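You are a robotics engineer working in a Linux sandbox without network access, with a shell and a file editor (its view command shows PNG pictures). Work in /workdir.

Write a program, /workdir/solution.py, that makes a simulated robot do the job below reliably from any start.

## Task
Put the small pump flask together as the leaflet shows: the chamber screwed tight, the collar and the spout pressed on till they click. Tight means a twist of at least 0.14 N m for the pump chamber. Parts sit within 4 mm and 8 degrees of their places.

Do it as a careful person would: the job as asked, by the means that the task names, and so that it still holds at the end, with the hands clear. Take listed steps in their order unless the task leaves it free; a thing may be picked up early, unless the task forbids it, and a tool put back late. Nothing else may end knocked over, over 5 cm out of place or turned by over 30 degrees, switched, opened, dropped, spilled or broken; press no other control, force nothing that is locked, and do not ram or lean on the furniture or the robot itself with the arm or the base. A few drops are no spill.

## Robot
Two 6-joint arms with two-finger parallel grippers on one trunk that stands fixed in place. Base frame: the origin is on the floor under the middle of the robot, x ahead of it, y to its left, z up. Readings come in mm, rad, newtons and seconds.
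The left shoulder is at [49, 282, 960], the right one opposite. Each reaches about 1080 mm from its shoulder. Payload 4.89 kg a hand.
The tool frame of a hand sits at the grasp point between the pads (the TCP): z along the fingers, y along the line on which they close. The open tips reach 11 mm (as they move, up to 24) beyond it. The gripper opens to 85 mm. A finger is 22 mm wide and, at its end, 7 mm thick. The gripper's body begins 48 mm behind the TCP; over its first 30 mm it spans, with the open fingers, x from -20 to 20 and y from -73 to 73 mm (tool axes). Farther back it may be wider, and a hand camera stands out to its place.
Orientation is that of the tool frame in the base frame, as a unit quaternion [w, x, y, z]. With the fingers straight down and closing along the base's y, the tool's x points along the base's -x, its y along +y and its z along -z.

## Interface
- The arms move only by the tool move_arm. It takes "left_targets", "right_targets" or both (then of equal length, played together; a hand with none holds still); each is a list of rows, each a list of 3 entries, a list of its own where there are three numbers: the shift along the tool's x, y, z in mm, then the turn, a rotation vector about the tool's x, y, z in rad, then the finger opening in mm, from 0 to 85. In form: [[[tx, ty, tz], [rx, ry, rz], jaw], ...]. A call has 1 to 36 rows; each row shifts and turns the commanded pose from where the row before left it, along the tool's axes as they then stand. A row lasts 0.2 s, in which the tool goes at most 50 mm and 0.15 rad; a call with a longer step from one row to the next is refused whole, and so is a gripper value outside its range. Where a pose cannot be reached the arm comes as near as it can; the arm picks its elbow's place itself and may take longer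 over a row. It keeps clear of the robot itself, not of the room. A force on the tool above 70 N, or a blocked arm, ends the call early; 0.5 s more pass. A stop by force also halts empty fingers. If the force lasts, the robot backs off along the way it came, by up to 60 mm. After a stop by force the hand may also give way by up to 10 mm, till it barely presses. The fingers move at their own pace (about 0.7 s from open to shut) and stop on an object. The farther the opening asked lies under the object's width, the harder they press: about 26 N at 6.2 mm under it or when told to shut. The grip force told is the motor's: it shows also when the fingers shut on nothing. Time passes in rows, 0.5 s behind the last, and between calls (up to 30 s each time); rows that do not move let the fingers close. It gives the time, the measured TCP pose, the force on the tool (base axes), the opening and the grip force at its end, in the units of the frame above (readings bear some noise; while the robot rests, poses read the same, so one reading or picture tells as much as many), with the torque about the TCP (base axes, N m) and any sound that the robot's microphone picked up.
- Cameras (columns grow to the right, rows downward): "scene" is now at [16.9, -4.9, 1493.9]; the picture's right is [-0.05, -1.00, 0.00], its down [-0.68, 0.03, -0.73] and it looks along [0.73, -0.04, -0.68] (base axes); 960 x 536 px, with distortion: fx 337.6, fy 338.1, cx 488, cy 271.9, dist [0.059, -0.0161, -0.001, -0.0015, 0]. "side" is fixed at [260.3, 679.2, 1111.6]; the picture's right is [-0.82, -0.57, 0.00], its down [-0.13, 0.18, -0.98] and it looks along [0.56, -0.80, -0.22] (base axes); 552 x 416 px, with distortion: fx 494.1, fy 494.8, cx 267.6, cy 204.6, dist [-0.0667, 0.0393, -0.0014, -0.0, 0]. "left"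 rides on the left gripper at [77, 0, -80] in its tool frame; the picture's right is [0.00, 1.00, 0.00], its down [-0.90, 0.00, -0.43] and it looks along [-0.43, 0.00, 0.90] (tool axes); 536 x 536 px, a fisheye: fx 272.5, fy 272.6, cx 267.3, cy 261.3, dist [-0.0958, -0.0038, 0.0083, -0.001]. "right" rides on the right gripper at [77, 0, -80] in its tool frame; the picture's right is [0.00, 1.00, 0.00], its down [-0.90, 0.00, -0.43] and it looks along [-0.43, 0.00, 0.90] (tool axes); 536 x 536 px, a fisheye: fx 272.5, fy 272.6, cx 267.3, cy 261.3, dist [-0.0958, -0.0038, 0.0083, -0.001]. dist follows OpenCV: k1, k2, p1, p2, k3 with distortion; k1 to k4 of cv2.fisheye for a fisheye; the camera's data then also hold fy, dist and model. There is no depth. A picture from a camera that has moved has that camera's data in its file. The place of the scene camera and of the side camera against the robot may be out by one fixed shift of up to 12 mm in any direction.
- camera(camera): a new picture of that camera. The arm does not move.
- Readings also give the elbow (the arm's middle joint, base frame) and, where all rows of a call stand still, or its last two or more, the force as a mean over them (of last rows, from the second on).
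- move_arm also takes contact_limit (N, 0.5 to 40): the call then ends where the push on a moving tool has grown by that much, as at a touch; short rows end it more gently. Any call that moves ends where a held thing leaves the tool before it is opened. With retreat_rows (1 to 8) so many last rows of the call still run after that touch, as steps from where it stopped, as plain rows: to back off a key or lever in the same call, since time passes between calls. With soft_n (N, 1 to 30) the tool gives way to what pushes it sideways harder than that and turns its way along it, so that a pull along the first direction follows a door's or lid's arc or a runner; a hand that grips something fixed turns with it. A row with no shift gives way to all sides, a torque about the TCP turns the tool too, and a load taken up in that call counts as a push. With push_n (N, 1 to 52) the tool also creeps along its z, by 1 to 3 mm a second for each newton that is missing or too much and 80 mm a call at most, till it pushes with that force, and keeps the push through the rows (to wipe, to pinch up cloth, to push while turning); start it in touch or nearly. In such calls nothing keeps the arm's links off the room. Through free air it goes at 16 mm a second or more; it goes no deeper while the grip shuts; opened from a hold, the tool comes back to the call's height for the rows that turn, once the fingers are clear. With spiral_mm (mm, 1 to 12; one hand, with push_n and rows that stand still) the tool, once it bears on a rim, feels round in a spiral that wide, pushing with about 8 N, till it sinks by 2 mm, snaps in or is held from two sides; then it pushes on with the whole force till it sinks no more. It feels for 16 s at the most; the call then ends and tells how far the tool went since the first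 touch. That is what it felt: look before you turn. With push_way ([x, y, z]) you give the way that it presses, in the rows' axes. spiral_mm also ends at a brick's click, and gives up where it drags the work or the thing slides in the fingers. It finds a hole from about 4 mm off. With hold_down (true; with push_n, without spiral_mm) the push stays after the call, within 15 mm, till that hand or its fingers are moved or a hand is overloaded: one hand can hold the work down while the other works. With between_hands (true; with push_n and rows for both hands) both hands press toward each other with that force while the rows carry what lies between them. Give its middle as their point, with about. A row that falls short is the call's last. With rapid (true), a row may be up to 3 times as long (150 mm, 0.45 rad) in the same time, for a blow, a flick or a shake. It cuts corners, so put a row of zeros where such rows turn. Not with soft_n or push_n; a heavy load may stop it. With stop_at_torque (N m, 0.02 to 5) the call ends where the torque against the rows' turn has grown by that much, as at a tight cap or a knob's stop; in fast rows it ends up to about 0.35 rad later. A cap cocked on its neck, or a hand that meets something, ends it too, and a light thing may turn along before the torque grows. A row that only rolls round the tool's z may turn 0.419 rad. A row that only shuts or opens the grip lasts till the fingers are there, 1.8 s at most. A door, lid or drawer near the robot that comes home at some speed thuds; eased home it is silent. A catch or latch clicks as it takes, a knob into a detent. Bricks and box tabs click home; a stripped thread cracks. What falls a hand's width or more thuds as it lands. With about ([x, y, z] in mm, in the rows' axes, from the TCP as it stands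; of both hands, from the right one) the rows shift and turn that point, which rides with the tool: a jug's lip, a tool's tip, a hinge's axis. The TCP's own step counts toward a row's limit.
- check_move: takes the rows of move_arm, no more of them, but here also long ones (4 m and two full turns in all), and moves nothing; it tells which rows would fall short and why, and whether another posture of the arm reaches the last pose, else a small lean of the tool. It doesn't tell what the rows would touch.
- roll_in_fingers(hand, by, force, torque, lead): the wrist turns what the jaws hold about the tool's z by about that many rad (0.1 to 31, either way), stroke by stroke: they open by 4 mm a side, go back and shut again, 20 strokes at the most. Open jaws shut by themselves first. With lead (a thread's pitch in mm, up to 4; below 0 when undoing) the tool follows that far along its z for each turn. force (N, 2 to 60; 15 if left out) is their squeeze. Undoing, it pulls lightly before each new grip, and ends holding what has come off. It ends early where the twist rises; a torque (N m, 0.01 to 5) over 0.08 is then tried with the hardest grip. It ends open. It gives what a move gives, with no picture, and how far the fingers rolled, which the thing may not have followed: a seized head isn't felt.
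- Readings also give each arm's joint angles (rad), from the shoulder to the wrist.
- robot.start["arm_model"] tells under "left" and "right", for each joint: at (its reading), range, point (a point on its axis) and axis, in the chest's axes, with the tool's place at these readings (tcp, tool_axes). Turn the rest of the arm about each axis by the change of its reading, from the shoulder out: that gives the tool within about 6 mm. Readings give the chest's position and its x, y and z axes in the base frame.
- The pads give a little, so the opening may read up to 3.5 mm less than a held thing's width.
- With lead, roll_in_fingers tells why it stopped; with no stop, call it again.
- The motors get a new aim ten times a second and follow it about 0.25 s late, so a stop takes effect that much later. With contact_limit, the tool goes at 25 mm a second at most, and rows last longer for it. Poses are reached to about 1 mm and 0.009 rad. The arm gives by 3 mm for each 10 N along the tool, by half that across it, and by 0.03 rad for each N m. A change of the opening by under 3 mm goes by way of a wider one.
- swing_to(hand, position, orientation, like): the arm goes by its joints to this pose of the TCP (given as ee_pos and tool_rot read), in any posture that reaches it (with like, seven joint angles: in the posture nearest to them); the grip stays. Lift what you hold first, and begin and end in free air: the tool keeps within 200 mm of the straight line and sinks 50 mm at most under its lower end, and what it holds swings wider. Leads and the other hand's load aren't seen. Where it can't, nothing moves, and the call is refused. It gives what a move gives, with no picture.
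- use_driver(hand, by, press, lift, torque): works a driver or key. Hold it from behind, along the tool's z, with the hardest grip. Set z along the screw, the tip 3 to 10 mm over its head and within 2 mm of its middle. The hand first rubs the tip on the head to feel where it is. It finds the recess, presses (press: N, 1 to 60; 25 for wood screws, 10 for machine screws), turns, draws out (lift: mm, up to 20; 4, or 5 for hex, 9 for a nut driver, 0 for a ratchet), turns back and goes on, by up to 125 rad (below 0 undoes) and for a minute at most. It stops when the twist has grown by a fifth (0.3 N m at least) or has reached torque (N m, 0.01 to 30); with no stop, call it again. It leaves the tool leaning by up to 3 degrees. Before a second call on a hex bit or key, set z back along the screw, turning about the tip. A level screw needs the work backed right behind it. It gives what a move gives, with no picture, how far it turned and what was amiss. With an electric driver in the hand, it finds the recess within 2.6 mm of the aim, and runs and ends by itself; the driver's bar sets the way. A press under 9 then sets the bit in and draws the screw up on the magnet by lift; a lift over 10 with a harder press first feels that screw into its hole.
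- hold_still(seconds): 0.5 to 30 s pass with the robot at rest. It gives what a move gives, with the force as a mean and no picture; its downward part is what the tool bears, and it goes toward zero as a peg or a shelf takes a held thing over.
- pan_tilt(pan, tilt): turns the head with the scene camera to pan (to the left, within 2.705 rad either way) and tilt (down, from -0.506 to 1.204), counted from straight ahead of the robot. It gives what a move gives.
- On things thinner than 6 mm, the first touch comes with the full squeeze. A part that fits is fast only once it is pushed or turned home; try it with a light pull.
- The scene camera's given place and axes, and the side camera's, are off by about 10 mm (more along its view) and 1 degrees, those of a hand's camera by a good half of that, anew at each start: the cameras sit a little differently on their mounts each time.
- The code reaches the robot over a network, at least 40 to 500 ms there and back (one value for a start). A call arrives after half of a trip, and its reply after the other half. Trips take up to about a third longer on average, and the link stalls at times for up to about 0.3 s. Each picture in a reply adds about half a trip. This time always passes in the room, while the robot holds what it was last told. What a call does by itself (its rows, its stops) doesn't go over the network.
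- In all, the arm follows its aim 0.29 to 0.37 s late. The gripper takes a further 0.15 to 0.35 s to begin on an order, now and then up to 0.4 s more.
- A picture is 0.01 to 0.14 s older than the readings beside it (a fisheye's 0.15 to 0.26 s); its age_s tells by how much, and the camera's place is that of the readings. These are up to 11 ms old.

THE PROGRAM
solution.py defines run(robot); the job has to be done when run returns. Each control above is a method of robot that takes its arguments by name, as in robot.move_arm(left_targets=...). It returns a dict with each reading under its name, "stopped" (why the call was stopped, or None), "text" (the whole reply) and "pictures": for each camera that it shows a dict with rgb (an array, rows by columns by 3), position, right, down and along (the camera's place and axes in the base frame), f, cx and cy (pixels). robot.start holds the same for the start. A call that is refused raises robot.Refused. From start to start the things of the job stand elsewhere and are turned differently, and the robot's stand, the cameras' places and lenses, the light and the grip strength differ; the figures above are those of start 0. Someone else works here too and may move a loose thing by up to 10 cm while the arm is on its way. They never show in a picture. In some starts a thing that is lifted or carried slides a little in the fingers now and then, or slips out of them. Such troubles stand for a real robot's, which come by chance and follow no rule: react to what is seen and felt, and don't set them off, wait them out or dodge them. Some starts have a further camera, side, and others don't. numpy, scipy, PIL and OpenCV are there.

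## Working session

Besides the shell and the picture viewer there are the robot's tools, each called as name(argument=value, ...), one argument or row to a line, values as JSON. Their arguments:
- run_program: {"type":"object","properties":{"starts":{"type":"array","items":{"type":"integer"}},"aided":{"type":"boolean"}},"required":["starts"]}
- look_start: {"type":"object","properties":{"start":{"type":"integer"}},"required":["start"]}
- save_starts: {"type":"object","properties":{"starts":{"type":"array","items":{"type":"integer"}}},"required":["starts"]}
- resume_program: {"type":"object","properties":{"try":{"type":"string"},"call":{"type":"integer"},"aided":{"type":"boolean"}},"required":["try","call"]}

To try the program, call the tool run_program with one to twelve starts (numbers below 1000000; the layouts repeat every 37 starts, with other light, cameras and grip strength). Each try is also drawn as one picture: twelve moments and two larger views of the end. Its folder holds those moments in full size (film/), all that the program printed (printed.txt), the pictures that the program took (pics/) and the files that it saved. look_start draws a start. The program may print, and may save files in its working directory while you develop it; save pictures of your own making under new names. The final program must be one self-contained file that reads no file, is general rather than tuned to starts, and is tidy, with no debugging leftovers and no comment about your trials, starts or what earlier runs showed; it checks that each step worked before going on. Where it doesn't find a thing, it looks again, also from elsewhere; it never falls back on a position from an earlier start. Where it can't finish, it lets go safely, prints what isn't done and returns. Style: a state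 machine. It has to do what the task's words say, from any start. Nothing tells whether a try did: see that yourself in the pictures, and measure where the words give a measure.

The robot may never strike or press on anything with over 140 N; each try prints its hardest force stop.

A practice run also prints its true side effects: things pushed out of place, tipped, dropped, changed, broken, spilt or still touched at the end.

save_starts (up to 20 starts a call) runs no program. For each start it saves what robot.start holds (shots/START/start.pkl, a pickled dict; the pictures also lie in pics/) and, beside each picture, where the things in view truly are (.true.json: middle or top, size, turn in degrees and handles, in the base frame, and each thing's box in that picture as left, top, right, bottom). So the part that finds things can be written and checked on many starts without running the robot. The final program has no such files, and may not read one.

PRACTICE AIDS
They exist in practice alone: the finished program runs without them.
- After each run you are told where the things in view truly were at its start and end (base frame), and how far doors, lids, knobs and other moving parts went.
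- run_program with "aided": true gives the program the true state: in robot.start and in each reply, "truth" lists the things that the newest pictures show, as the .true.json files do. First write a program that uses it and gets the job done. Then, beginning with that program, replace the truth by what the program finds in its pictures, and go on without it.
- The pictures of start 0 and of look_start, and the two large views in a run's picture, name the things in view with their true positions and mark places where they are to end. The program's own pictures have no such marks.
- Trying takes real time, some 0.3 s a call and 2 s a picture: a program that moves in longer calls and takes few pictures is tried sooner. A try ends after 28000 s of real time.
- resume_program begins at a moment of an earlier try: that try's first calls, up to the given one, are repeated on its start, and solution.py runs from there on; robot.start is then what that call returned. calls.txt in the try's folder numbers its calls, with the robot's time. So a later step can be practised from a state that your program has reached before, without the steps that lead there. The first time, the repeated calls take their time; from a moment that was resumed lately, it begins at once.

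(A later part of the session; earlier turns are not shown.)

```bash
cd /workdir && ls runs/ && ls runs/019_start16 | head -80 && cat dev/wrap.py && cat res.sh build.sh dev/show.py dev/lib.py dev/ed.py
```

```text
002_start0
003_start0
005_start0
006_start0
007_start0
008_start0
009_start0
010_start0
011_start0
012_start0
012_start1
012_start10
012_start12
012_start2
012_start3
012_start4
012_start5
012_start6
012_start7
012_start8
012_start9
013_start1
013_start2
013_start3
013_start4
013_start5
013_start6
013_start7
013_start8
014_start7
015_start7
016_start7
016_start9
017_start0
017_start10
017_start11
017_start12
017_start13
017_start14
017_start15
017_start16
017_start17
017_start18
017_start19
017_start9
018_start11
019_start10
019_start12
019_start13
019_start14
019_start16
019_start18
019_start2
019_start7
001_gasket_survey.pkl
002_gasket_survey.pkl
003_gasket_survey.pkl
004_gasket_survey.pkl
005_gasket_survey.pkl
006_gasket_survey.pkl
007_gasket_survey.pkl
008_gasket_survey.pkl
009_gasket_approach.pkl
010_gasket_descend.pkl
011_gasket_grasp.pkl
012_gasket_carry.pkl
013_gasket_aim.pkl
014_gasket_check.pkl
015_gasket_approach.pkl
016_gasket_descend.pkl
017_gasket_grasp.pkl
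018_gasket_carry.pkl
019_gasket_survey.pkl
020_gasket_survey.pkl
021_gasket_survey.pkl
022_gasket_survey.pkl
023_gasket_survey.pkl
024_gasket_survey.pkl
025_gasket_survey.pkl
026_gasket_survey.pkl
027_gasket_survey.pkl
028_gasket_survey.pkl
029_gasket_survey.pkl
030_gasket_survey.pkl
031_gasket_survey.pkl
032_gasket_survey.pkl
033_gasket_survey.pkl
034_gasket_survey.pkl
035_gasket_survey.pkl
036_gasket_survey.pkl
037_gasket_survey.pkl
038_gasket_survey.pkl
039_gasket_survey.pkl
040_gasket_survey.pkl
041_gasket_survey.pkl
042_gasket_survey.pkl
043_gasket_survey.pkl
044_gasket_survey.pkl
045_gasket_survey.pkl
046_gasket_survey.pkl
047_gasket_survey.pkl
048_gasket_survey.pkl
049_gasket_survey.pkl
050_gasket_survey.pkl
calls.txt
film
film.png
log.txt
pics
printed.txt
snaps.pickle
solution.py


# ======================================== development wrapper
import builtins, pickle, time, traceback
LOG = open('log.txt', 'w')
np.set_printoptions(precision=1, suppress=True, linewidth=250)
def log(*a): builtins.print(*a, file=LOG, flush=True)
class Proxy:
    def __init__(s, robot):
        s.r = robot; s.Refused = robot.Refused; s.truth = {}; s.n = 0; s.calls = 0; s.job = None; s.state = ''; s.clock = 0; s.start = s.take(dict(robot.start))
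    def take(s, r):
        for x in r.pop('truth', None) or []:
            k = x['name'].split()[-1]; o = s.truth.get(k)
            if k in SHAPES:
                if o and s.job and s.job.to_do and not (k == s.job.part.name and s.state not in ('survey', 'approach', 'descend')) and (np.linalg.norm(np.subtract(o['centre'], x['centre'])) > 8 or abs(o['tilt'] - x['tilt']) > 5):
                    k in ('gasket', 'siphon', 'valve', 'spring', 'bellows', 'plunger', 'collar', 'chamber') and k not in [q.name for q in s.job.to_do] and s.truth['flask']['yaw'] is not None and s.state in ('screw', 'release') or log('NOTE [%.0f] MOVED' % s.clock, k, o['centre'], o['yaw'], '->', x['centre'], x['yaw'], x['tilt'])
                s.truth[k] = x
        s.clock = r.get('clock', s.clock); return r
    def true(s, n):
        t = s.truth[n]; P = np.array([*t['centre'][:2], t['foot_top_z'][0]], float); yaw = 0
        if n == 'flask': P -= 18.5 * heading(t['yaw']); yaw = t['yaw'] - 90
        if n == 'spout': yaw = t['yaw'] - 90; P -= 20.5 * heading(yaw)
        return P, yaw, t['tilt']
    def move_arm(s, **k):
        s.calls += 1; r = s.take(s.r.move_arm(**k)); h = 'left' if 'left_targets' in k else 'right'
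        extra = {a: b for a, b in r.items() if a == 'heard' or 'reach' in a or 'went' in a}
        w, x, y, z = r[h + '_tool_rot']; A = Rotation.from_quat([x, y, z, w]).as_matrix()
        log(f"  #{s.calls} [{r['clock']:.0f}] {h[0]} {len(k[h+'_targets'])}r", ','.join(a[:7] for a in k if 'targ' not in a), r[h + '_ee_pos'], 'y%.0f p%.0f' % (tool_yaw(A), math.degrees(math.acos(min(1, -A[2, 2])))), 'F', np.array(r.get(h + '_mean force', r[h + '_ft_force'])), 'Tz', r[h + '_torque'][2], 'w', r[h + '_gripper_width'], (r['stopped'] or '').split('): ')[-1][:40], extra or '')
        return r
    def check_move(s, **k):
        s.calls += 1; r = s.r.check_move(**k)
        if any('short' in a for a in r): log('  #%d check' % s.calls, r['text'][:110].replace('\n', ' '))
        return r
    def hold_still(s, **k): s.calls += 1; return s.take(s.r.hold_still(**k))
    def camera(s, camera):
        s.calls += 1; r = s.take(s.r.camera(camera=camera)); s.n += 1; j = s.job
        name = '%03d_%s_%s' % (s.n, j.part.name, s.state); log('  #%d pic' % s.calls, name)
        pickle.dump(dict(r['pictures'][camera], hand=camera, truth=dict(s.truth), mount=j.arm.mount, readings={camera + '_ee_pos': j.arm.tcp, camera + '_gripper_width': j.arm.opening}, things={n: (t.place, t.axes) for n, t in j.things.items()}, held=(j.arm.held.place, j.arm.held.axes) if j.arm.load else None), open(name + '.pkl', 'wb'))
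        return r
SNAPS = {}
def enc(v):
    if isinstance(v, Thing): return ('T', [n for n in SHAPES if SHAPES[n].tubes[0] == v.shape.tubes[0]][0], v.place, v.axes)
    if isinstance(v, dict): return {k: enc(x) for k, x in v.items()}
    if isinstance(v, Arm): return ('A', v.side)
    if isinstance(v, (Grasp, Progress)): return ('C', type(v).__name__, enc(v.__dict__))
    return v
def dec(v):
    if isinstance(v, tuple) and v and isinstance(v[0], str) and v[0] == 'T': return Thing(SHAPES[v[1]], v[2], v[3])
    if isinstance(v, dict): return {k: dec(x) for k, x in v.items()}
    if isinstance(v, tuple) and v and isinstance(v[0], str) and v[0] == 'A': return JOB.arms[v[1] == 'left']
    if isinstance(v, tuple) and v and isinstance(v[0], str) and v[0] == 'C': return globals()[v[1]](**dec(v[2]))
    return v
def snap(j):
    d = {k: enc(v) for k, v in j.__dict__.items() if k not in ('robot', 'arms', 'arm', 'to_do', 'flask_shape')}
    return pickle.dumps(dict(d=d, arms=[{k: enc(v) for k, v in a.__dict__.items() if k != 'robot'} for a in j.arms], arm=j.arms.index(j.arm), left=len(j.to_do), truth=j.robot.truth, calls=j.robot.calls))
def unsnap(j, b):
    s = pickle.loads(b); j.__dict__.update(dec(s['d'])); j.arm = j.arms[s['arm']]; j.to_do = list(PARTS[len(PARTS) - s['left']:]); j.robot.truth = s['truth']; j.robot.calls = s['calls']
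    for a, d in zip(j.arms, s['arms']): a.__dict__.update(dec(d)); a.sounds = j.sounds
    for part in PARTS[:len(PARTS) - s['left']]: j.flask_shape = j.flask_shape.topped(SHAPES[part.name], part.seat)
    if 'flask' in j.things: j.things['flask'].shape = j.flask_shape
def traced(name):
    f = getattr(Job, name)
    def g(j, *a):
        p = j.robot; p.state = name; part = j.part.name if j.to_do else ''; log('==', name, part, '@%d' % p.calls); t0 = time.process_time()
        SNAPS[p.calls, name] = snap(j); pickle.dump(SNAPS, open('snaps.pickle', 'wb'))
        try: return f(j, *a)
        finally:
            out = []
            for n, t in [*j.things.items(), *([(part, j.arm.held)] if j.arm.load else [])]:
                if name == 'survey' or n in ('flask', part):
                    if n in p.truth:
                        P, yaw, tilt = p.true(n); out.append('%s err %s%s%s' % (n, t.place - P, '' if t.shape.is_round else ' y%.0f' % wrap(t.yaw - yaw), ' tilt %d' % tilt if tilt else ''))
                    else: out.append('%s at %s y%.0f' % (n, t.place, t.yaw))
            if name == 'check' and part in p.truth: out.append('TRUE %s %s flask yaw %s' % (p.true(part)[0] - p.true('flask')[0], p.truth[part]['tilt'], p.truth['flask']['yaw']))
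            if name in ('survey', 'approach', 'descend', 'grasp', 'carry', 'aim', 'check', 'set_down'): log('   ->', *out, 'cpu %.0f' % (time.process_time() - t0))
            if name == 'survey': log('   mounts', *[a.mount for a in j.arms])
    setattr(Job, name, g)
for _n in 'survey approach descend grasp carry set_down aim insert screw release check inspect recover give_up finish'.split():
    if hasattr(Job, _n): traced(_n)
_search = search
def search(views, thing, places, others=()):
    f, sc = _search(views, thing, places, others)
    if sys._getframe(1).f_code.co_name in ('<listcomp>', 'best_of', 'check'): log('     seek', [n for n in SHAPES if SHAPES[n].tubes[0] == thing.shape.tubes[0]][0], '%.2f' % sc, f.place, 'y%.0f' % f.yaw, '' if f.is_upright else 'axis %s' % f.axes[:, 2])
    return f, sc
import sys
_choose = Job.choose_grasp
def choose(j):
    g = _choose(j); place, axes = g.load.tool_for(j.things[j.part.name])
    log('   plan', g.arm.side, place, 'y%.0f p%.0f' % (tool_yaw(axes), math.degrees(math.asin(-axes[2, 0]))), 'cost %.0f' % g.cost, *(['goal', g.goal.place, 'y%.0f' % g.goal.yaw, g.goal.axes[:, 2]] if g.goal else []))
    return g
Job.choose_grasp = choose
def print(*a):
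    log('NOTE', *a)
    if str(a[0]).startswith(('Not', 'The flask is')): builtins.print(*a)
def run(robot):
    p = Proxy(robot)
    if 'RESUME' in globals():
        p.start = dict(p.start); [p.start.setdefault(f'{h}_{k}', v) for h in ('left', 'right') for k, v in dict(tool_rot=[0, 0, 1, 0], ee_pos=[0, 0, 0], ft_force=[0, 0, 0], torque=[0, 0, 0], gripper_width=85).items()]
    global JOB; JOB = p.job = j = Job(p)
    if 'RESUME' in globals():
        unsnap(j, RESUME[1]); j.survey = lambda: (j.__dict__.pop('survey'), getattr(j, RESUME[0]))[1]
        if 'STOP_AT' in globals(): setattr(j, STOP_AT, lambda: None)
    try: p.job.run()
    except Exception: log('NOTE CRASH', traceback.format_exc()); raise
#!/bin/bash
# res.sh RUN CALL STATE [STOP_AT]
cd /workdir; ./build.sh dev
python - "$@" <<'P'
import sys,pickle
run,call,state=sys.argv[1:4]
b=pickle.load(open(f'runs/{run}/snaps.pickle','rb'))[int(call),state]
open('solution.py','a').write(f'\nRESUME = {(state,b)!r}\n'+(f'STOP_AT = {sys.argv[4]!r}\n' if len(sys.argv)>4 else ''))
P
#!/bin/bash
cd /workdir
python - "$1" <<'P'
import sys,glob,re
s='\n\n\n'.join(open(f).read().strip('\n') for f in sorted(glob.glob('src/*.py')))+'\n'
open('dev/final.py','w').write(s)
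open('solution.py','w').write(s+(open('dev/wrap.py').read() if sys.argv[1]=='dev' else ''))
P
python -m py_compile solution.py && wc -l solution.py; python -m pyflakes dev/final.py 2>/dev/null; awk 'length>120{print FILENAME": "FNR" too long"}' dev/final.py
import sys; sys.path.insert(0,'/workdir/dev')
exec(open('/workdir/dev/lib.py').read())
# show.py out size files...   (crop round the truth of the part in the name)
ims=[]
size=int(sys.argv[2])
for f in sys.argv[3:]:
    p=load(f); v=view_of(f,p['mount']); n=os.path.basename(f).split('_')[1]
    if size>=500:
        im=(255*(v.lens['rgb'][:,:,::-1]/255.)**0.7).astype(np.uint8).copy(); cv2.putText(im, f[-28:-4], (3, 12), 0, 0.4, (0, 255, 255))
    else:
        t=true_thing(v.truth,n); im=draw(v,[],zoom=400/size,size=size,at=v.project(np.array(v.truth[n]['centre'],float)))
    ims.append(im)
k=3 if size<500 else 2
while len(ims)%k: ims.append(ims[0]*0)
cv2.imwrite('/workdir/v/'+sys.argv[1]+'.png',np.vstack([np.hstack(ims[i:i+k]) for i in range(0,len(ims),k)]))
import glob, pickle, sys, os, time
for f in ('a_head', 'b_shapes', 'c_see', 'd_find'):
    if os.path.exists(f'/workdir/src/{f}.py'): exec(compile(open(f'/workdir/src/{f}.py').read(), f, 'exec'))
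np.set_printoptions(precision=2, suppress=True, linewidth=200)
from mont import mont
def load(f): return pickle.load(open(f, 'rb'))
def view_of(f, mount=np.zeros(6)):
    p = load(f); v = View(p, p['readings'][p['hand'] + '_ee_pos'], p['readings'][p['hand'] + '_gripper_width'], mount); v.name = f; v.truth = p.get('truth'); v.hand = p['hand']; return v
def true_thing(tr, n):
    t = tr[n]; P = np.array([*t['centre'][:2], t['foot_top_z'][0]], float); yaw = 0
    if n == 'flask': P -= 18.5 * heading(t['yaw']); yaw = t['yaw'] - 90
    if n == 'spout': yaw = t['yaw'] - 90; P -= 20.5 * heading(yaw)
    return Thing(SHAPES[n], P, spin(yaw))
def draw(v, things, zoom=2.5, size=150, at=None, others=()):
    c = v.project(things[0].place + things[0].axes[:, 2] * things[0].shape.tubes[-1][3] * 0.8) if at is None else at
    x0, y0 = c - size / 2
    M = np.array([[zoom, 0, -zoom * x0], [0, zoom, -zoom * y0]])
    im = cv2.warpAffine(np.ascontiguousarray(v.lens['rgb'][:, :, ::-1]), M, (int(size * zoom),) * 2, flags=cv2.INTER_CUBIC)
    im = (255 * (im / 255.) ** 0.7).astype(np.uint8)
    for t in things:
        P, N = v.edges_of(t, [o for o in [*things, *others] if o is not t], 4)
        for p in v.project(P): cv2.circle(im, tuple(np.rint((p - (x0, y0)) * zoom * 16).astype(int).tolist()), 14, (0, 255, 0), -1, cv2.LINE_AA, 4)
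    cv2.putText(im, v.name[-28:-4], (3, 12), 0, 0.4, (0, 255, 255)); return im
def sub(f,a,b,n=1):
    f='/workdir/'+(f if '/' in f else 'src/'+dict(a='a_head',b='b_shapes',c='c_see',d='d_find',e='e_arm',f='f_job')[f]+'.py')
    s=open(f).read(); assert s.count(a)>=1,(f,a); assert n==0 or s.count(a)==1,('many',f,a); open(f,'w').write(s.replace(a,b))
```

```bash
cd /workdir && head -90 runs/019_start16/log.txt | cut -c1-230
```

```text
== survey gasket @0
  #1 [2] l 8r  [601.2, 332.6, 1060.7] y-0 p10 F [-0.2  0.3 -0.4] Tz 0.04 w 85.2  
  #2 [5] r 9r  [742.8, -235.9, 1049.1] y0 p0 F [ 0.5  0.5 -0.2] Tz -0.01 w 85.7  
  #3 pic 001_gasket_survey
  #4 [9] r 11r  [808.0, -168.5, 961.0] y-60 p5 F [ 0.5  0.  -0. ] Tz -0.05 w 85.7  
  #5 pic 002_gasket_survey
  #6 [13] r 14r  [799.4, -146.5, 959.8] y20 p20 F [-0.1  0.2  0.1] Tz -0.03 w 85.7  
  #7 pic 003_gasket_survey
  #8 [17] r 13r  [809.4, -104.8, 959.8] y90 p5 F [ 0.  -0.2 -0.1] Tz -0.01 w 85.7  
  #9 pic 004_gasket_survey
  #10 [21] r 14r  [602.2, -328.9, 1057.9] y-0 p10 F [-0.3 -0.2 -0.1] Tz 0.0 w 85.7  
  #11 [23] l 8r  [737.1, 233.5, 1050.8] y-0 p0 F [ 0.3 -0.2  0.2] Tz -0.03 w 85.2  
  #12 pic 005_gasket_survey
  #13 [27] l 11r  [810.9, 169.8, 959.8] y60 p5 F [ 0.1  0.1 -0.1] Tz 0.0 w 85.2  
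  #14 pic 006_gasket_survey
  #15 [31] l 14r  [801.7, 144.2, 959.6] y-20 p20 F [ 0.1 -0.3 -0.3] Tz 0.0 w 85.2  
  #16 pic 007_gasket_survey
  #17 [35] l 13r  [808.6, 104.5, 960.2] y-90 p5 F [0.2 0.  0.3] Tz -0.02 w 85.2  
  #18 pic 008_gasket_survey
     seek flask 0.37 [836.2  13.  740. ] y-172 
     seek plunger 0.77 [ 709.5 -205.3  740. ] y0 
     seek gasket 0.63 [718.5 143.1 740. ] y0 
     seek valve 0.56 [704.8 209.8 747. ] y0 
     seek collar 0.46 [ 908.9 -234.   740. ] y-0 
     seek bellows 0.46 [ 866.7 -147.2  740. ] y-0 
     seek chamber 0.41 [823.8 159.3 740. ] y0 
     seek flask 0.38 [836.7  11.3 740. ] y-172 
     seek plunger 0.77 [ 710.2 -204.8  740. ] y0 
     seek valve 0.59 [704.7 210.  747. ] y0 
     seek bellows 0.50 [ 866.3 -147.4  740. ] y0 
     seek chamber 0.41 [824.4 159.3 740. ] y0 
     seek collar 0.47 [ 908.  -233.5  740. ] y-0 
     seek gasket 0.63 [718.4 143.  740. ] y0 
     seek siphon 0.40 [864. 255. 754.] y0 
     seek spout 0.26 [741.6 -58.8 740. ] y102 
     seek spring 0.28 [ 809.4 -192.1  740. ] y-0 
   -> flask err [ 0.9 -0.1  0. ] y1 plunger err [ 0.2 -0.8  0. ] valve err [-0.3  0.   0. ] bellows err [ 0.3 -0.4  0. ] chamber err [0.4 0.3 0. ] collar err [ 0.  -0.5  0. ] gasket err [-0.6 -0.   0. ] siphon err [1. 1. 0.] spout
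   mounts [-1.2  0.8 12.6 -0.7  0.1  0.1] [ 3.6  3.7 -9.6 -0.2 -0.2  0.7]
== approach gasket @18
   plan left [714.8 147.6 768.6] y-53 p20 cost 35
  #20 [68] l 9r  [715.5, 150.2, 957.9] y-53 p20 F [-0.7  0.2 -0.4] Tz 0.02 w 62.3  
  #21 pic 009_gasket_approach
     seek gasket 0.73 [718.7 143.2 740. ] y0 
   -> flask err [ 0.9 -0.1  0. ] y1 gasket err [-0.3  0.2  0. ] cpu 1
== descend gasket @21
  #22 [76] l 29r contact [713.2, 145.2, 824.9] y-53 p20 F [-0.2  0.2 -0.1] Tz 0.03 w 62.3  
  #23 pic 010_gasket_descend
     seek gasket 0.68 [719.1 142.4 740. ] y0 
   -> flask err [ 0.9 -0.1  0. ] y1 gasket err [ 0.1 -0.6  0. ] cpu 0
== grasp gasket @23
  #24 [79] l 8r contact [715.3, 147.9, 798.8] y-53 p20 F [-0.1 -0.3  0. ] Tz 0.01 w 62.3  
  #25 [82] l 13r contact [715.9, 147.5, 769.0] y-53 p20 F [ 0.  -0.3 -0.1] Tz 0.0 w 62.3  
  #26 [85] l 3r  [715.9, 147.7, 768.9] y-53 p20 F [ 0.1  0.2 -0. ] Tz -0.02 w 47.3  
  #27 pic 011_gasket_grasp
  #28 [87] l 5r  [714.8, 147.6, 783.4] y-53 p20 F [ 0.   0.2 -0.2] Tz -0.07 w 47.3  
  #29 [89] l 5r  [715.0, 146.5, 828.1] y-53 p20 F [ 0.1  0.4 -0.3] Tz -0.02 w 47.3  
   -> flask err [ 0.9 -0.1  0. ] y1 gasket err [ 1.4 -1.7 -0.8] cpu 0
== carry gasket @29
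  #31 [92] l 7r  [716.0, 145.6, 965.2] y-53 p20 F [1.6 0.7 0.1] Tz 0.01 w 47.3  
  #32 [94] l 8r  [828.2, 15.5, 965.6] y-28 p20 F [ 0.4 -0.5 -0.1] Tz -0.03 w 47.3  
  #33 pic 012_gasket_carry
     seek flask 0.48 [836.3  12.1 740. ] y-172 
   -> flask err [0.5 0.7 0. ] y1 gasket err [ 2.  -1.2 -0.2] cpu 1
== aim gasket @33
  #34 [97] l 3r  [830.3, 15.3, 964.6] y-27 p19 F [-0.1  0.3 -0.2] Tz 0.01 w 47.3  
  #35 [100] l 10r contact [830.9, 17.1, 926.9] y-28 p19 F [ 0.  -0.1 -0.1] Tz 0.02 w 47.3  
  #36 [102] l 4r contact [830.9, 15.9, 930.2] y-27 p19 F [ 0.1  0.2 -0.3] Tz -0.02 w 47.3  
  #37 pic 013_gasket_aim
     seek flask 0.47 [836.2  11.7 740. ] y-172 
  #38 [105] l 7r contact [828.8, 13.9, 925.8] y-28 p19 F [ 0.1 -0.2 -0. ] Tz 0.01 w 47.3  
   -> flask err [0.5 0.4 0. ] y1 gasket err [ 1.9 -0.6 -0. ] tilt 1 cpu 0
== insert gasket @38
  #39 [107] l 19r contact [829.1, 15.0, 921.2] y-28 p19 F [ 0.8  0.1 -0.8] Tz 0.0 w 47.3 the force on the tool changed by as much 
  #40 [124] l 3r push_n,spiral_,push_wa [829.5, 14.9, 916.5] y-26 p19 F [ 1.9 -1.1  6.7] Tz -0.06 w 47.3  {'the left tool went since the first touch': [-0.1, 0.2, -3.8]}
== release gasket @40
  #41 [127] l 3r  [829.7, 14.5, 916.7] y-26 p19 F [ 0.1 -0.4  0.1] Tz 0.01 w 56.3  
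  #42 [129] l 9r  [828.5, 14.4, 962.7] y-27 p19 F [-0.  -0.   0.4] Tz 0.03 w 56.3  
== check gasket @42
  #43 pic 014_gasket_check
     seek flask 0.49 [834.4  12.6 740. ] y-172 
     seek gasket 0.44 [838.5   9.3 884. ] y-172 
   -> flask err [0.  0.3 0. ] y0 gasket err [ 4.5 -2.7  2. ] tilt 13 TRUE [ -0.4  -0.3 142. ] 13 flask yaw -82.0 cpu 0
NOTE gasket: it is not home
== recover gasket @43
  #44 [134] l 15r contact [828.9, 14.5, 1006.1] y-27 p19 F [0.1 0.  0.7] Tz 0.01 w 56.3  
== approach gasket @44
   plan left [834.3  13.3 912.6] y-43 p20 cost 120
  #46 [136] l 5r  [835.3, 13.7, 959.5] y-43 p20 F [ 0.4 -0.5 -0.4] Tz -0.02 w 56.3  
  #47 pic 015_gasket_approach
     seek gasket 0.45 [837.9   9.2 884. ] y-172 
```

```bash
cd /workdir && grep -v "^  #" runs/019_start13/log.txt | cut -c1-260 | tail -70
```

```text
   plan right [782.1  -4.7 912.9] y30 p20 cost 38
     seek siphon 0.20 [783.4  27.2 754. ] y0 
   plan left [777.4  30.4 912.9] y-29 p20 cost 37
     seek siphon 0.12 [811.9  21.6 754. ] y0 
   -> flask err [0.4 0.5 0. ] y-1 cpu 1
NOTE siphon: the siphon is not where it was
== recover siphon @51
== survey siphon @52
     seek flask 0.40 [862.8  17.9 740. ] y-174 
     seek plunger 0.67 [ 767.6 -247.5  740. ] y0 
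     seek valve 0.58 [728.5 191.5 747. ] y0 
     seek bellows 0.46 [ 866.6 -134.7  740. ] y0 
     seek chamber 0.31 [885.4 133.8 740. ] y0 
     seek collar 0.44 [ 893.9 -228.5  740. ] y0 
     seek spring 0.25 [748.4 -90.8 740. ] y0 
     seek siphon 0.15 [788.3   2.1 754. ] y-0 
     seek spout 0.35 [747.8 -14.6 740. ] y89 
   -> flask err [0.8 0.5 0. ] y0 plunger err [ 0.6 -0.5  0. ] valve err [-0.5 -0.5  0. ] bellows err [0.6 0.3 0. ] chamber err [0.4 0.8 0. ] collar err [-0.1  0.5  0. ] spring err [0.4 1.2 0. ] spout err [ 0.2 -0.1  0. ] y-0 cpu 31
   mounts [ 4.5 -3.4 -8.8 -0.3  0.4  0.3] [ 5.3  0.2 -7.8  0.2  0.2  0.2]
NOTE siphon: it is nowhere on the table
== recover siphon @70
== survey siphon @71
     seek flask 0.40 [862.5  18.3 740. ] y-174 
     seek plunger 0.66 [ 767.6 -247.   740. ] y0 
     seek valve 0.54 [728.6 191.4 747. ] y0 
     seek bellows 0.45 [ 866.4 -134.9  740. ] y-0 
     seek chamber 0.33 [885.6 133.9 740. ] y-0 
     seek collar 0.41 [ 893.8 -228.5  740. ] y0 
     seek spout 0.32 [747.7 -14.6 740. ] y91 
     seek spring 0.25 [748.4 -90.6 740. ] y-0 
     seek siphon 0.20 [ 799.  -117.5  754. ] y-0 
   -> flask err [0.5 0.9 0. ] y0 plunger err [0.6 0.  0. ] valve err [-0.4 -0.6  0. ] bellows err [0.4 0.1 0. ] chamber err [0.6 0.9 0. ] collar err [-0.2  0.5  0. ] spout err [ 0.1 -0.1  0. ] y2 spring err [0.4 1.4 0. ] cpu 108
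   mounts [ 4.5 -3.4 -8.8 -0.3  0.4  0.3] [ 5.3  0.2 -7.8  0.2  0.2  0.2]
NOTE CRASH Traceback (most recent call last):
  File "solution.py", line 1460, in run
    try: p.job.run()
         ~~~~~~~~~^^
  File "solution.py", line 964, in run
    state = state()
  File "solution.py", line 1423, in g
    try: return f(j, *a)
                ~^^^^^^^
  File "solution.py", line 1133, in survey
    self.find_parts(every_view)
    ~~~~~~~~~~~~~~~^^^^^^^^^^^^
  File "solution.py", line 1165, in find_parts
    self.find(name, views, grid(TABLE_X, TABLE_Y, 2 + SHAPES[name].radius / 30))
    ~~~~~~~~~^^^^^^^^^^^^^^^^^^^^^^^^^^^^^^^^^^^^^^^^^^^^^^^^^^^^^^^^^^^^^^^^^^^
  File "solution.py", line 1019, in find
    found, score = best_of(views, self.poses_of(name), places, self.in_front(name))
                   ~~~~~~~^^^^^^^^^^^^^^^^^^^^^^^^^^^^^^^^^^^^^^^^^^^^^^^^^^^^^^^^^
  File "solution.py", line 622, in best_of
    finds = [search(views, pose, places, others) for pose in poses]
             ~~~~~~^^^^^^^^^^^^^^^^^^^^^^^^^^^^^
  File "solution.py", line 1439, in search
    f, sc = _search(views, thing, places, others)
            ~~~~~~~^^^^^^^^^^^^^^^^^^^^^^^^^^^^^^
  File "solution.py", line 591, in search
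    return search_lying(views, thing, shifts, others)
  File "solution.py", line 614, in search_lying
    finds = [refined(views, ranked(rough, around((0, 0), 4.5, 1.5), range(-12, 13, 3))[0], others)
                            ~~~~~~^^^^^^^^^^^^^^^^^^^^^^^^^^^^^^^^^^^^^^^^^^^^^^^^^^^^
  File "solution.py", line 610, in ranked
    scores = [consensus([sweep(view, pose, shifts, others) for view in views]) for pose in poses]
                         ~~~~~^^^^^^^^^^^^^^^^^^^^^^^^^^^^
  File "solution.py", line 521, in sweep
    for number in np.unique(tiles[seen]):
                            ~~~~~^^^^^^
IndexError: boolean index did not match indexed array along axis 1; size of axis is 6 but size of corresponding boolean axis is 3
```

```bash
cd /workdir && grep -v "^  #" runs/019_start13/log.txt | cut -c1-400 | head -60; ls runs/019_start13
```

```text
== survey gasket @0
     seek flask 0.36 [862.4  17.6 740. ] y-175 
     seek plunger 0.66 [ 767.4 -247.4  740. ] y0 
     seek gasket 0.63 [694.3  84.6 740. ] y0 
     seek valve 0.55 [729.2 191.6 747. ] y-0 
     seek collar 0.45 [ 893.7 -228.5  740. ] y0 
     seek bellows 0.42 [ 866.3 -134.8  740. ] y-0 
     seek chamber 0.32 [885.2 133.  740. ] y0 
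     seek flask 0.37 [863.4  17.9 740. ] y-175 
     seek plunger 0.69 [ 767.6 -247.5  740. ] y0 
     seek valve 0.51 [728.7 191.2 747. ] y-0 
     seek bellows 0.44 [ 866.6 -134.8  740. ] y-0 
     seek chamber 0.32 [885.3 133.9 740. ] y0 
     seek collar 0.45 [ 893.9 -228.5  740. ] y0 
     seek gasket 0.59 [694.5  83.8 740. ] y0 
     seek siphon 0.15 [788.1  -1.2 754. ] y0 
     seek spout 0.27 [748.8  32.6 740. ] y-92 
     seek spring 0.27 [747.1 -93.  740. ] y0 
   -> flask err [1.  0.4 0. ] y-0 plunger err [ 0.6 -0.5  0. ] valve err [-0.3 -0.8  0. ] bellows err [0.6 0.2 0. ] chamber err [0.3 0.9 0. ] collar err [-0.1  0.5  0. ] gasket err [-0.5 -0.2  0. ] siphon err [ -94.9 -261.2    0. ] spout err [ 1.2 47.   0. ] y179 spring err [-0.9 -1.   0. ] cpu 93
   mounts [ 4.5 -3.4 -8.8 -0.3  0.4  0.3] [ 5.3  0.2 -7.8  0.2  0.2  0.2]
== approach gasket @18
   plan left [689.4  86.6 768.6] y-28 p20 cost 31
     seek gasket 0.69 [694.9  84.6 740. ] y0 
   -> flask err [1.  0.4 0. ] y-0 gasket err [-0.1  0.6  0. ] cpu 1
== descend gasket @21
     seek gasket 0.69 [695.1  84.2 740. ] y0 
   -> flask err [1.  0.4 0. ] y-0 gasket err [0.1 0.2 0. ] cpu 0
== grasp gasket @23
   -> flask err [1.  0.4 0. ] y-0 gasket err [ 2.3 -1.  -0.2] cpu 0
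== carry gasket @29
     seek flask 0.43 [863.3  17.9 740. ] y-175 
   -> flask err [1.  0.5 0. ] y0 gasket err [ 2.6 -0.6  0.1] cpu 1
== aim gasket @33
     seek flask 0.45 [863.2  18.  740. ] y-175 
   -> flask err [0.8 0.6 0. ] y0 gasket err [2.  0.1 0.5] tilt 1 cpu 0
== insert gasket @38
== release gasket @40
== check gasket @42
     seek flask 0.54 [862.4  17.9 740. ] y-175 
     seek gasket 0.74 [862.6  17.8 884. ] y-175 
   -> flask err [0.4 0.5 0. ] y-1 TRUE [ -0.1   0.6 144. ] 0 flask yaw -84.0 cpu 0
== approach siphon @43
   plan right [782.1  -4.7 912.9] y30 p20 cost 38
     seek siphon 0.20 [783.4  27.2 754. ] y0 
   plan left [777.4  30.4 912.9] y-29 p20 cost 37
     seek siphon 0.12 [811.9  21.6 754. ] y0 
   -> flask err [0.4 0.5 0. ] y-1 cpu 1
NOTE siphon: the siphon is not where it was
== recover siphon @51
== survey siphon @52
     seek flask 0.40 [862.8  17.9 740. ] y-174 
     seek plunger 0.67 [ 767.6 -247.5  740. ] y0 
     seek valve 0.58 [728.5 191.5 747. ] y0 
     seek bellows 0.46 [ 866.6 -134.7  740. ] y0 
     seek chamber 0.31 [885.4 133.8 740. ] y0 
     seek collar 0.44 [ 893.9 -228.5  740. ] y0 
     seek spring 0.25 [748.4 -90.8 740. ] y0 
     seek siphon 0.15 [788.3   2.1 754. ] y-0 
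     seek spout 0.35 [747.8 -14.6 740. ] y89 
   -> flask err [0.8 0.5 0. ] y0 plunger err [ 0.6 -0.5  0. ] valve err [-0.5 -0.5  0. ] bellows err [0.6 0.3 0. ] chamber err [0.4 0.8 0. ] collar err [-0.1  0.5  0. ] spring err [0.4 1.2 0. ] spout err [ 0.2 -0.1  0. ] y-0 cpu 31
001_gasket_survey.pkl
002_gasket_survey.pkl
003_gasket_survey.pkl
004_gasket_survey.pkl
005_gasket_survey.pkl
006_gasket_survey.pkl
007_gasket_survey.pkl
008_gasket_survey.pkl
009_gasket_approach.pkl
010_gasket_descend.pkl
011_gasket_grasp.pkl
012_gasket_carry.pkl
013_gasket_aim.pkl
014_gasket_check.pkl
015_siphon_approach.pkl
016_siphon_approach.pkl
017_siphon_survey.pkl
018_siphon_survey.pkl
019_siphon_survey.pkl
020_siphon_survey.pkl
021_siphon_survey.pkl
022_siphon_survey.pkl
023_siphon_survey.pkl
024_siphon_survey.pkl
025_siphon_survey.pkl
026_siphon_survey.pkl
027_siphon_survey.pkl
028_siphon_survey.pkl
029_siphon_survey.pkl
030_siphon_survey.pkl
031_siphon_survey.pkl
032_siphon_survey.pkl
calls.txt
film
film.png
log.txt
pics
printed.txt
snaps.pickle
solution.py
```

```bash
cd /workdir && export OMP_NUM_THREADS=1 && python dev/show.py s13 536 runs/019_start13/005*.pkl runs/019_start13/006*.pkl runs/019_start13/007*.pkl runs/019_start13/008*.pkl
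```

```text
(no output)
```

View /workdir/v/s13.png

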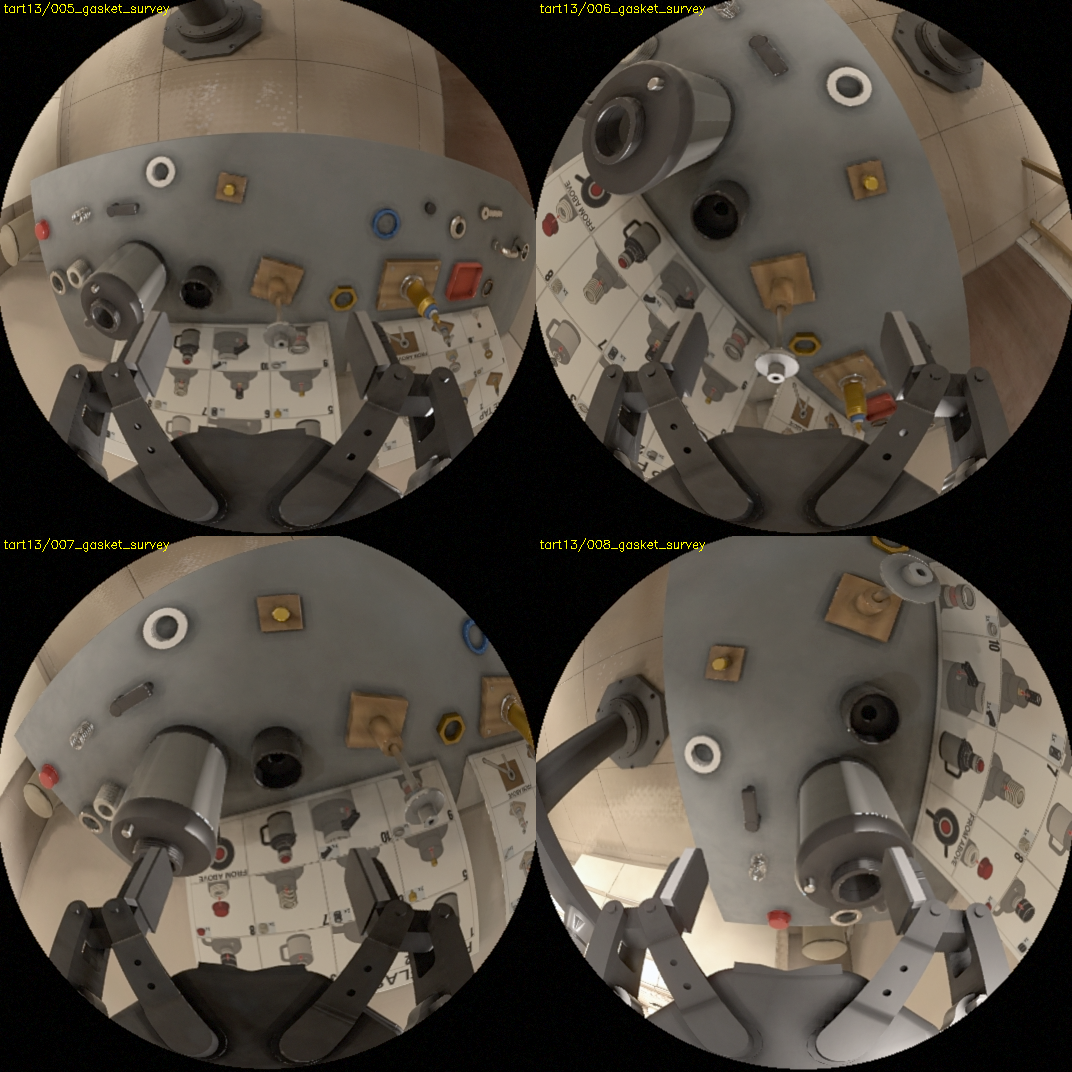

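```bash
cd /workdir && ls dev/ && cat dev/e31.py | head -30; grep -v "^  #" runs/019_start7/log.txt | cut -c1-220 | sed -n 18,100p
```

```text
aided13.py
base.py
base2.py
e1.py
e10.py
e11.py
e12.py
e13.py
e14.py
e15.py
e16.py
e17.py
e18.py
e19.py
e2.py
e20.py
e21.py
e22.py
e23.py
e3.py
e30.py
e31.py
e32.py
e33.py
e4.py
e5.py
e6.py
e7.py
e8.py
e9.py
ed.py
final.py
geo.py
ik.py
lib.py
m1.py
mont.py
mounts.pkl
mounts012.pkl
show.py
v1.py
wrap.py
import sys; sys.path.insert(0,'/workdir/dev')
exec(open('/workdir/dev/lib.py').read())
import json
def truth(s):
    T={}
    for f in glob.glob(f'/workdir/shots/{s}/pics/*.true.json'):
        d=json.load(open(f)); d=d if isinstance(d,list) else d.get('things',d)
        for x in d: T[x['name'].split()[-1] if 'holder' not in x['name'] else x['name']]=x
    return T
if __name__=='__main__':
  for s in range(20):
    T=truth(s); f=true_thing(T,'flask'); sp=true_thing(T,'spout')
    print(s,f.place[:2],'%.0f'%(f.yaw%360),'spout',sp.place[:2],'%.0f'%(sp.yaw%360),'flask in spout axes',sp.own(f.place)[:2])
     seek spring 0.26 [ 727.5 -109.8  740. ] y-0 
   -> flask err [0.7 0.5 0. ] y2 plunger err [-0.3 -0.8  0. ] valve err [0.7 1.1 0. ] bellows err [-0.2  0.   0. ] chamber err [ 0.5 -0.5  0. ] collar err [ 0.1 -0.4  0. ] gasket err [-0.7  0.7  0. ] siphon err [1.2 0.3 
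   mounts [ 0.4 -3.4 -4.4  0.3  0.2  0.2] [-0.6  2.1  6.3 -0.1  0.2 -0.1]
== approach gasket @18
   plan left [712.4  11.8 768.6] y-32 p20 cost 34
     seek gasket 0.74 [717.8   8.7 740. ] y0 
   -> flask err [0.7 0.5 0. ] y2 gasket err [-0.2  0.7  0. ] cpu 1
== descend gasket @21
     seek gasket 0.60 [718.7   8.2 740. ] y0 
   -> flask err [0.7 0.5 0. ] y2 gasket err [0.7 0.2 0. ] cpu 0
== grasp gasket @23
   -> flask err [0.7 0.5 0. ] y2 gasket err [ 1.4 -0.7  0.2] tilt 1 cpu 0
== carry gasket @29
   -> flask err [0.7 0.5 0. ] y2 cpu 0
NOTE gasket: it slipped out of the fingers
== recover gasket @31
== inspect gasket @33
== check gasket @34
     seek flask 0.52 [903.2  12.5 740. ] y171 
     seek gasket 0.33 [893.9  14.9 884. ] y171 
NOTE gasket: it is not on the flask
   -> flask err [0.7 0.4 0. ] y2 TRUE [-113.5 -116.2    0. ] 180 flask yaw -101.0 cpu 0
== survey gasket @35
     seek flask 0.43 [903.3  12.9 740. ] y171 
     seek flask 0.40 [903.1  11.9 740. ] y170 
     seek plunger 0.74 [ 768.6 -209.8  740. ] y0 
     seek valve 0.56 [712.9 251.1 747. ] y0 
     seek bellows 0.47 [ 846.7 -148.8  740. ] y0 
     seek chamber 0.48 [899.6 129.6 740. ] y-0 
     seek collar 0.47 [ 938.1 -197.3  740. ] y0 
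     seek siphon 0.36 [896.1 232.3 754. ] y0 
     seek spout 0.33 [786.1 -31.8 740. ] y102 
     seek spring 0.28 [ 728.5 -108.9  740. ] y-0 
     seek gasket 0.37 [ 788.4 -104.   740. ] y0 
     seek gasket 0.44 [ 788.5 -103.9  754. ] y-180 axis [ 0.  0. -1.]
   -> flask err [0.7 0.7 0. ] y2 plunger err [-0.4 -0.8  0. ] valve err [0.9 1.1 0. ] bellows err [-0.3  0.2  0. ] chamber err [ 0.6 -0.4  0. ] collar err [ 0.1 -0.3  0. ] siphon err [1.1 0.3 0. ] spout err [-0.2  0.3  0
   mounts [ 0.4 -3.4 -4.4  0.3  0.2  0.2] [-0.6  2.1  6.3 -0.1  0.2 -0.1]
== approach gasket @53
   plan right [ 775.5 -103.9  767.1] y-180 p-55 cost 207 goal [692.6  79.6 764. ] y128 [ 0.8  0.6 -0. ]
     seek gasket 0.62 [ 788.2 -103.5  754. ] y-180 axis [ 0.  0. -1.]
     seek gasket 0.60 [ 786.4 -104.2  740. ] y0 
   -> flask err [0.7 0.7 0. ] y2 gasket err [-0.8  0.5 14. ] tilt 180 cpu 1
== descend gasket @57
     seek gasket 0.56 [ 787.8 -104.2  754. ] y-180 axis [ 0.  0. -1.]
     seek gasket 0.55 [ 785.  -105.3  740. ] y0 
   -> flask err [0.7 0.7 0. ] y2 gasket err [-1.2 -0.2 14. ] tilt 180 cpu 0
== grasp gasket @59
   -> flask err [0.7 0.7 0. ] y2 gasket err [-1.2 -0.2 14. ] tilt 179 cpu 0
NOTE gasket: the fingers did not get hold of it
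== recover gasket @62
== survey gasket @64
     seek flask 0.43 [903.3  12.8 740. ] y170 
     seek flask 0.42 [903.3  12.8 740. ] y170 
     seek plunger 0.76 [ 768.5 -209.8  740. ] y0 
     seek valve 0.58 [712.7 251.  747. ] y0 
     seek bellows 0.48 [ 846.8 -148.8  740. ] y0 
     seek chamber 0.47 [899.5 129.5 740. ] y0 
     seek collar 0.47 [ 938.  -197.3  740. ] y0 
     seek siphon 0.36 [896.  232.2 754. ] y0 
     seek spout 0.35 [786.  -31.8 740. ] y102 
     seek spring 0.27 [ 728.2 -108.   740. ] y0 
     seek gasket 0.37 [ 789.4 -104.1  740. ] y0 
     seek gasket 0.42 [ 789.3 -104.   754. ] y-180 axis [ 0.  0. -1.]
   -> flask err [0.7 0.6 0. ] y1 plunger err [-0.5 -0.8  0. ] valve err [0.7 1.  0. ] bellows err [-0.2  0.2  0. ] chamber err [ 0.5 -0.5  0. ] collar err [ 0.  -0.3  0. ] siphon err [1.  0.2 0. ] spout err [-0.3  0.3  0
   mounts [ 0.4 -3.4 -4.4  0.3  0.2  0.2] [-0.6  2.1  6.3 -0.1  0.2 -0.1]
== approach gasket @82
   plan right [ 776.3 -104.   767.1] y-180 p-55 cost 307 goal [692.6  79.6 764. ] y128 [ 0.8  0.6 -0. ]
     seek gasket 0.59 [ 789.  -103.6  754. ] y-180 axis [ 0.  0. -1.]
     seek gasket 0.59 [ 787.1 -104.1  740. ] y0 
   -> flask err [0.7 0.6 0. ] y1 gasket err [-0.   0.4 14. ] tilt 179 cpu 1
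== descend gasket @86
     seek gasket 0.57 [ 788.8 -104.2  754. ] y-180 axis [ 0.  0. -1.]
     seek gasket 0.52 [ 785.6 -105.   740. ] y-0 
   -> flask err [0.7 0.6 0. ] y1 gasket err [-0.2 -0.2 14. ] tilt 179 cpu 0
== grasp gasket @88
   -> flask err [0.7 0.6 0. ] y1 gasket err [-0.2  0.8 14. ] tilt 178 cpu 0
NOTE gasket: the fingers did not get hold of it
== recover gasket @91
== survey gasket @93
     seek flask 0.43 [903.2  11.9 740. ] y170 
     seek flask 0.41 [903.1  12.  740. ] y170 
     seek plunger 0.75 [ 768.5 -210.   740. ] y0 
     seek valve 0.56 [712.8 251.1 747. ] y0 
```

```bash
cd /workdir && grep -n "" runs/019_start7/log.txt | sed -n '/== carry gasket @29/,/== recover gasket @31/p;/== grasp gasket @59/,/== survey gasket @64/p;/== grasp gasket @88/,/== survey gasket @93/p' | cut -c1-200; grep "plan\|NOTE" runs/019_start7/log.txt | cut -c1-160; echo; grep -n "" runs/019_start2/log.txt | sed -n '/== approach spout/,$p' | grep -v "survey\|seek [^s]" | grep "plan\|NOTE\|force\|==\|seek spout" | cut -c1-200 | head -60
```

```text
58:== carry gasket @29
59:  #31 [92] l 7r  [713.8, 10.5, 963.7] y-32 p20 F [-0.2  0.5  0.1] Tz 0.04 w 0.2 the held thing left the tool; the comman {'heard': 'thud'}
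60:   -> flask err [0.7 0.5 0. ] y2 cpu 0
61:NOTE gasket: it slipped out of the fingers
62:== recover gasket @31
120:== grasp gasket @59
121:  #60 [189] r 7r contact [775.8, -103.7, 798.1] y-180 p55 F [-0.1 -0.1 -0.2] Tz 0.03 w 57.4  
122:  #61 [193] r 13r contact [773.2, -104.5, 765.0] y-180 p55 F [-0.3 -0.2  0.3] Tz 0.02 w 57.4  
123:  #62 [195] r 3r  [773.5, -104.3, 766.4] y-180 p55 F [ 0.1 -0.1  1.7] Tz 0.01 w 36.7  
124:   -> flask err [0.7 0.7 0. ] y2 gasket err [-1.2 -0.2 14. ] tilt 179 cpu 0
125:NOTE gasket: the fingers did not get hold of it
126:== recover gasket @62
127:  #63 [197] r 3r  [773.1, -104.2, 765.2] y-180 p55 F [ 0.1 -0.1  0.3] Tz 0.02 w 45.7  
128:  #64 [201] r 15r contact [774.4, -103.1, 811.3] y-180 p55 F [ 0.4 -0.1 -0.9] Tz 0.02 w 45.7  
129:== survey gasket @64
176:== grasp gasket @88
177:  #89 [293] r 8r contact [776.7, -103.8, 797.5] y-180 p55 F [ 0.   0.1 -0.2] Tz -0.03 w 57.2  
178:  #90 [296] r 13r contact [774.8, -104.3, 766.4] y-180 p55 F [-0.2 -0.1 -0. ] Tz 0.0 w 57.2  
179:  #91 [298] r 3r  [774.9, -104.3, 767.6] y-180 p55 F [ 0.  -0.3  1.9] Tz 0.0 w 36.8  
180:   -> flask err [0.7 0.6 0. ] y1 gasket err [-0.2  0.8 14. ] tilt 178 cpu 0
181:NOTE gasket: the fingers did not get hold of it
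182:== recover gasket @91
183:  #92 [300] r 3r  [775.0, -104.4, 766.7] y-180 p55 F [ 0.2 -0.   0.5] Tz 0.01 w 46.2  
184:  #93 [304] r 15r contact [774.1, -103.9, 812.4] y-180 p55 F [-0.3 -0.5  0.6] Tz 0.02 w 46.2  
185:== survey gasket @93
   plan left [712.4  11.8 768.6] y-32 p20 cost 34
NOTE gasket: it slipped out of the fingers
NOTE gasket: it is not on the flask
   plan right [ 775.5 -103.9  767.1] y-180 p-55 cost 207 goal [692.6  79.6 764. ] y128 [ 0.8  0.6 -0. ]
NOTE gasket: the fingers did not get hold of it
   plan right [ 776.3 -104.   767.1] y-180 p-55 cost 307 goal [692.6  79.6 764. ] y128 [ 0.8  0.6 -0. ]
NOTE gasket: the fingers did not get hold of it
   plan right [ 778.  -111.   767.1] y-150 p-55 cost 385 goal [692.6  79.6 764. ] y-52 [0.8 0.6 0. ]
NOTE gasket: the hand met something on its way
   plan right [ 795.5 -115.6  767.1] y-60 p-55 cost 406 goal [692.6  79.6 764. ] y-52 [0.8 0.6 0. ]
   plan right [ 783.8 -107.2  768.6] y8 p20 cost 37
   plan right [ 796.  -115.6  767.1] y-60 p-55 cost 404 goal [692.6  79.6 764. ] y-52 [0.8 0.6 0. ]
NOTE gasket: the hand met something on its way
   plan left [782.6 -93.  767.1] y-240 p-55 cost 422 goal [691.3  92.5 764. ] y63 [ 0.9 -0.5  0. ]
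NOTE gasket: the fingers did not get hold of it
   plan right [ 775.7 -104.5  767.1] y-180 p-55 cost 423 goal [692.6  79.6 764. ] y128 [ 0.8  0.6 -0. ]
   plan right [ 781.1 -105.6  768.6] y8 p20 cost 37
   plan right [ 776.  -104.9  767.1] y-180 p-55 cost 423 goal [692.6  79.6 764. ] y128 [ 0.8  0.6 -0. ]
NOTE gasket: the fingers did not get hold of it
   plan right [ 777.6 -111.   767.1] y-150 p-55 cost 496 goal [692.6  79.6 764. ] y-52 [0.8 0.6 0. ]
NOTE gasket: the hand met something on its way
   plan right [ 795.1 -115.7  767.1] y-60 p-55 cost 505 goal [692.6  79.6 764. ] y-52 [0.8 0.6 0. ]
NOTE gasket: the hand met something on its way
   plan left [782.3 -93.4 767.1] y-240 p-55 cost 522 goal [691.3  92.5 764. ] y63 [ 0.9 -0.5  0. ]
NOTE gasket: the hand met something on its way
NOTE Not fitted: gasket, siphon, chamber, valve, spring, bellows, plunger, collar, spout

448:== approach spout @275
451:   plan left [709.   19.6 770.8] y-70 p40 cost 115
454:     seek spout 0.61 [714.1   4.6 740. ] y111 
456:== descend spout @280
460:     seek spout 0.47 [714.3   5.2 740. ] y111 
462:== grasp spout @283
470:== carry spout @289
476:== aim spout @293
478:  #295 [654] l 25r contact [740.8, -9.5, 930.6] y13 p43 F [-0.8 -0.6  0.4] Tz 0.01 w 17.8 the force on the tool changed by as much 
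480:NOTE spout: the hand met something on its way
481:== recover spout @295
483:== carry spout @296
489:== aim spout @300
491:  #302 [669] l 24r contact [739.8, -8.8, 926.9] y13 p44 F [ 0.8 -0.8 -0.1] Tz 0.02 w 17.8 the force on the tool changed by as much 
493:NOTE spout: the hand met something on its way
494:== recover spout @302
496:== carry spout @303
502:== aim spout @307
504:  #309 [684] l 24r contact [740.2, -10.1, 922.3] y13 p44 F [-3.3 -0.4  5.7] Tz -0.03 w 17.8 the force on the tool changed by as much 
506:NOTE spout: the hand met something on its way
507:== recover spout @309
509:== carry spout @310
515:== aim spout @314
518:  #317 [700] l 10r contact [744.8, -8.2, 919.2] y13 p45 F [-1.7  0.4  2.7] Tz 0.06 w 17.8 the force on the tool changed by as much 
520:NOTE spout: the hand met something on its way
521:== recover spout @317
523:== carry spout @318
529:== aim spout @322
531:  #324 [716] l 24r contact [739.7, -10.8, 920.5] y13 p46 F [-0.8  0.1  1.1] Tz 0.05 w 17.8 the force on the tool changed by as much 
533:NOTE spout: the hand met something on its way
534:== recover spout @324
536:== carry spout @325
542:== aim spout @329
545:  #332 [732] l 10r contact [744.4, -8.2, 919.3] y13 p46 F [-1.2  0.3 -0.6] Tz 0.01 w 17.8 the force on the tool changed by as much 
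547:NOTE spout: the hand met something on its way
548:== recover spout @332
550:== carry spout @333
556:== aim spout @337
559:NOTE [748] MOVED plunger [814.0, 9.0, 954.0] -61.0 -> [823.0, 10.0, 956.0] -61.0 2
560:NOTE [748] MOVED collar [815.0, 9.0, 943.0] -95.0 -> [823.0, 10.0, 945.0] -95.0 2
561:  #340 [750] l 10r contact [749.6, -7.9, 922.6] y13 p46 F [-3.2 -0.5 -0.7] Tz 0.0 w 17.8 the force on the tool changed by as much 
563:NOTE spout: the hand met something on its way
564:== recover spout @340
565:NOTE [750] MOVED plunger [823.0, 10.0, 956.0] -61.0 -> [815.0, 9.0, 954.0] -57.0 0
566:NOTE [750] MOVED collar [823.0, 10.0, 945.0] -95.0 -> [815.0, 9.0, 943.0] -95.0 0
568:== carry spout @341
574:== aim spout @345
577:NOTE [766] MOVED gasket [815.0, 9.0, 891.0] -72.0 -> [823.0, 9.0, 894.0] -72.0 3
578:NOTE [766] MOVED valve [815.0, 8.0, 916.0] -99.0 -> [825.0, 9.0, 919.0] -99.0 3
579:NOTE [766] MOVED spring [815.0, 9.0, 924.0] -56.0 -> [824.0, 10.0, 926.0] -56.0 3
580:NOTE [766] MOVED bellows [815.0, 9.0, 926.0] -88.0 -> [824.0, 10.0, 929.0] -88.0 3
581:NOTE [766] MOVED plunger [815.0, 9.0, 954.0] -57.0 -> [826.0, 10.0, 957.0] -57.0 3
582:NOTE [766] MOVED chamber [815.0, 9.0, 907.0] 45.0 -> [824.0, 10.0, 910.0] 46.0 3
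583:NOTE [766] MOVED collar [815.0, 9.0, 943.0] -95.0 -> [825.0, 10.0, 945.0] -95.0 3
584:  #348 [768] l 10r contact [751.2, -8.1, 924.2] y13 p47 F [-1.6 -0.1  0.4] Tz -0.02 w 17.8 the force on the tool changed by as much 
586:NOTE spout: the hand met something on its way
587:== recover spout @348
588:NOTE [768] MOVED gasket [823.0, 9.0, 894.0] -72.0 -> [815.0, 8.0, 891.0] -72.0 0
589:NOTE [768] MOVED valve [825.0, 9.0, 919.0] -99.0 -> [815.0, 8.0, 917.0] -99.0 0
590:NOTE [768] MOVED spring [824.0, 10.0, 926.0] -56.0 -> [815.0, 8.0, 924.0] -55.0 0
```

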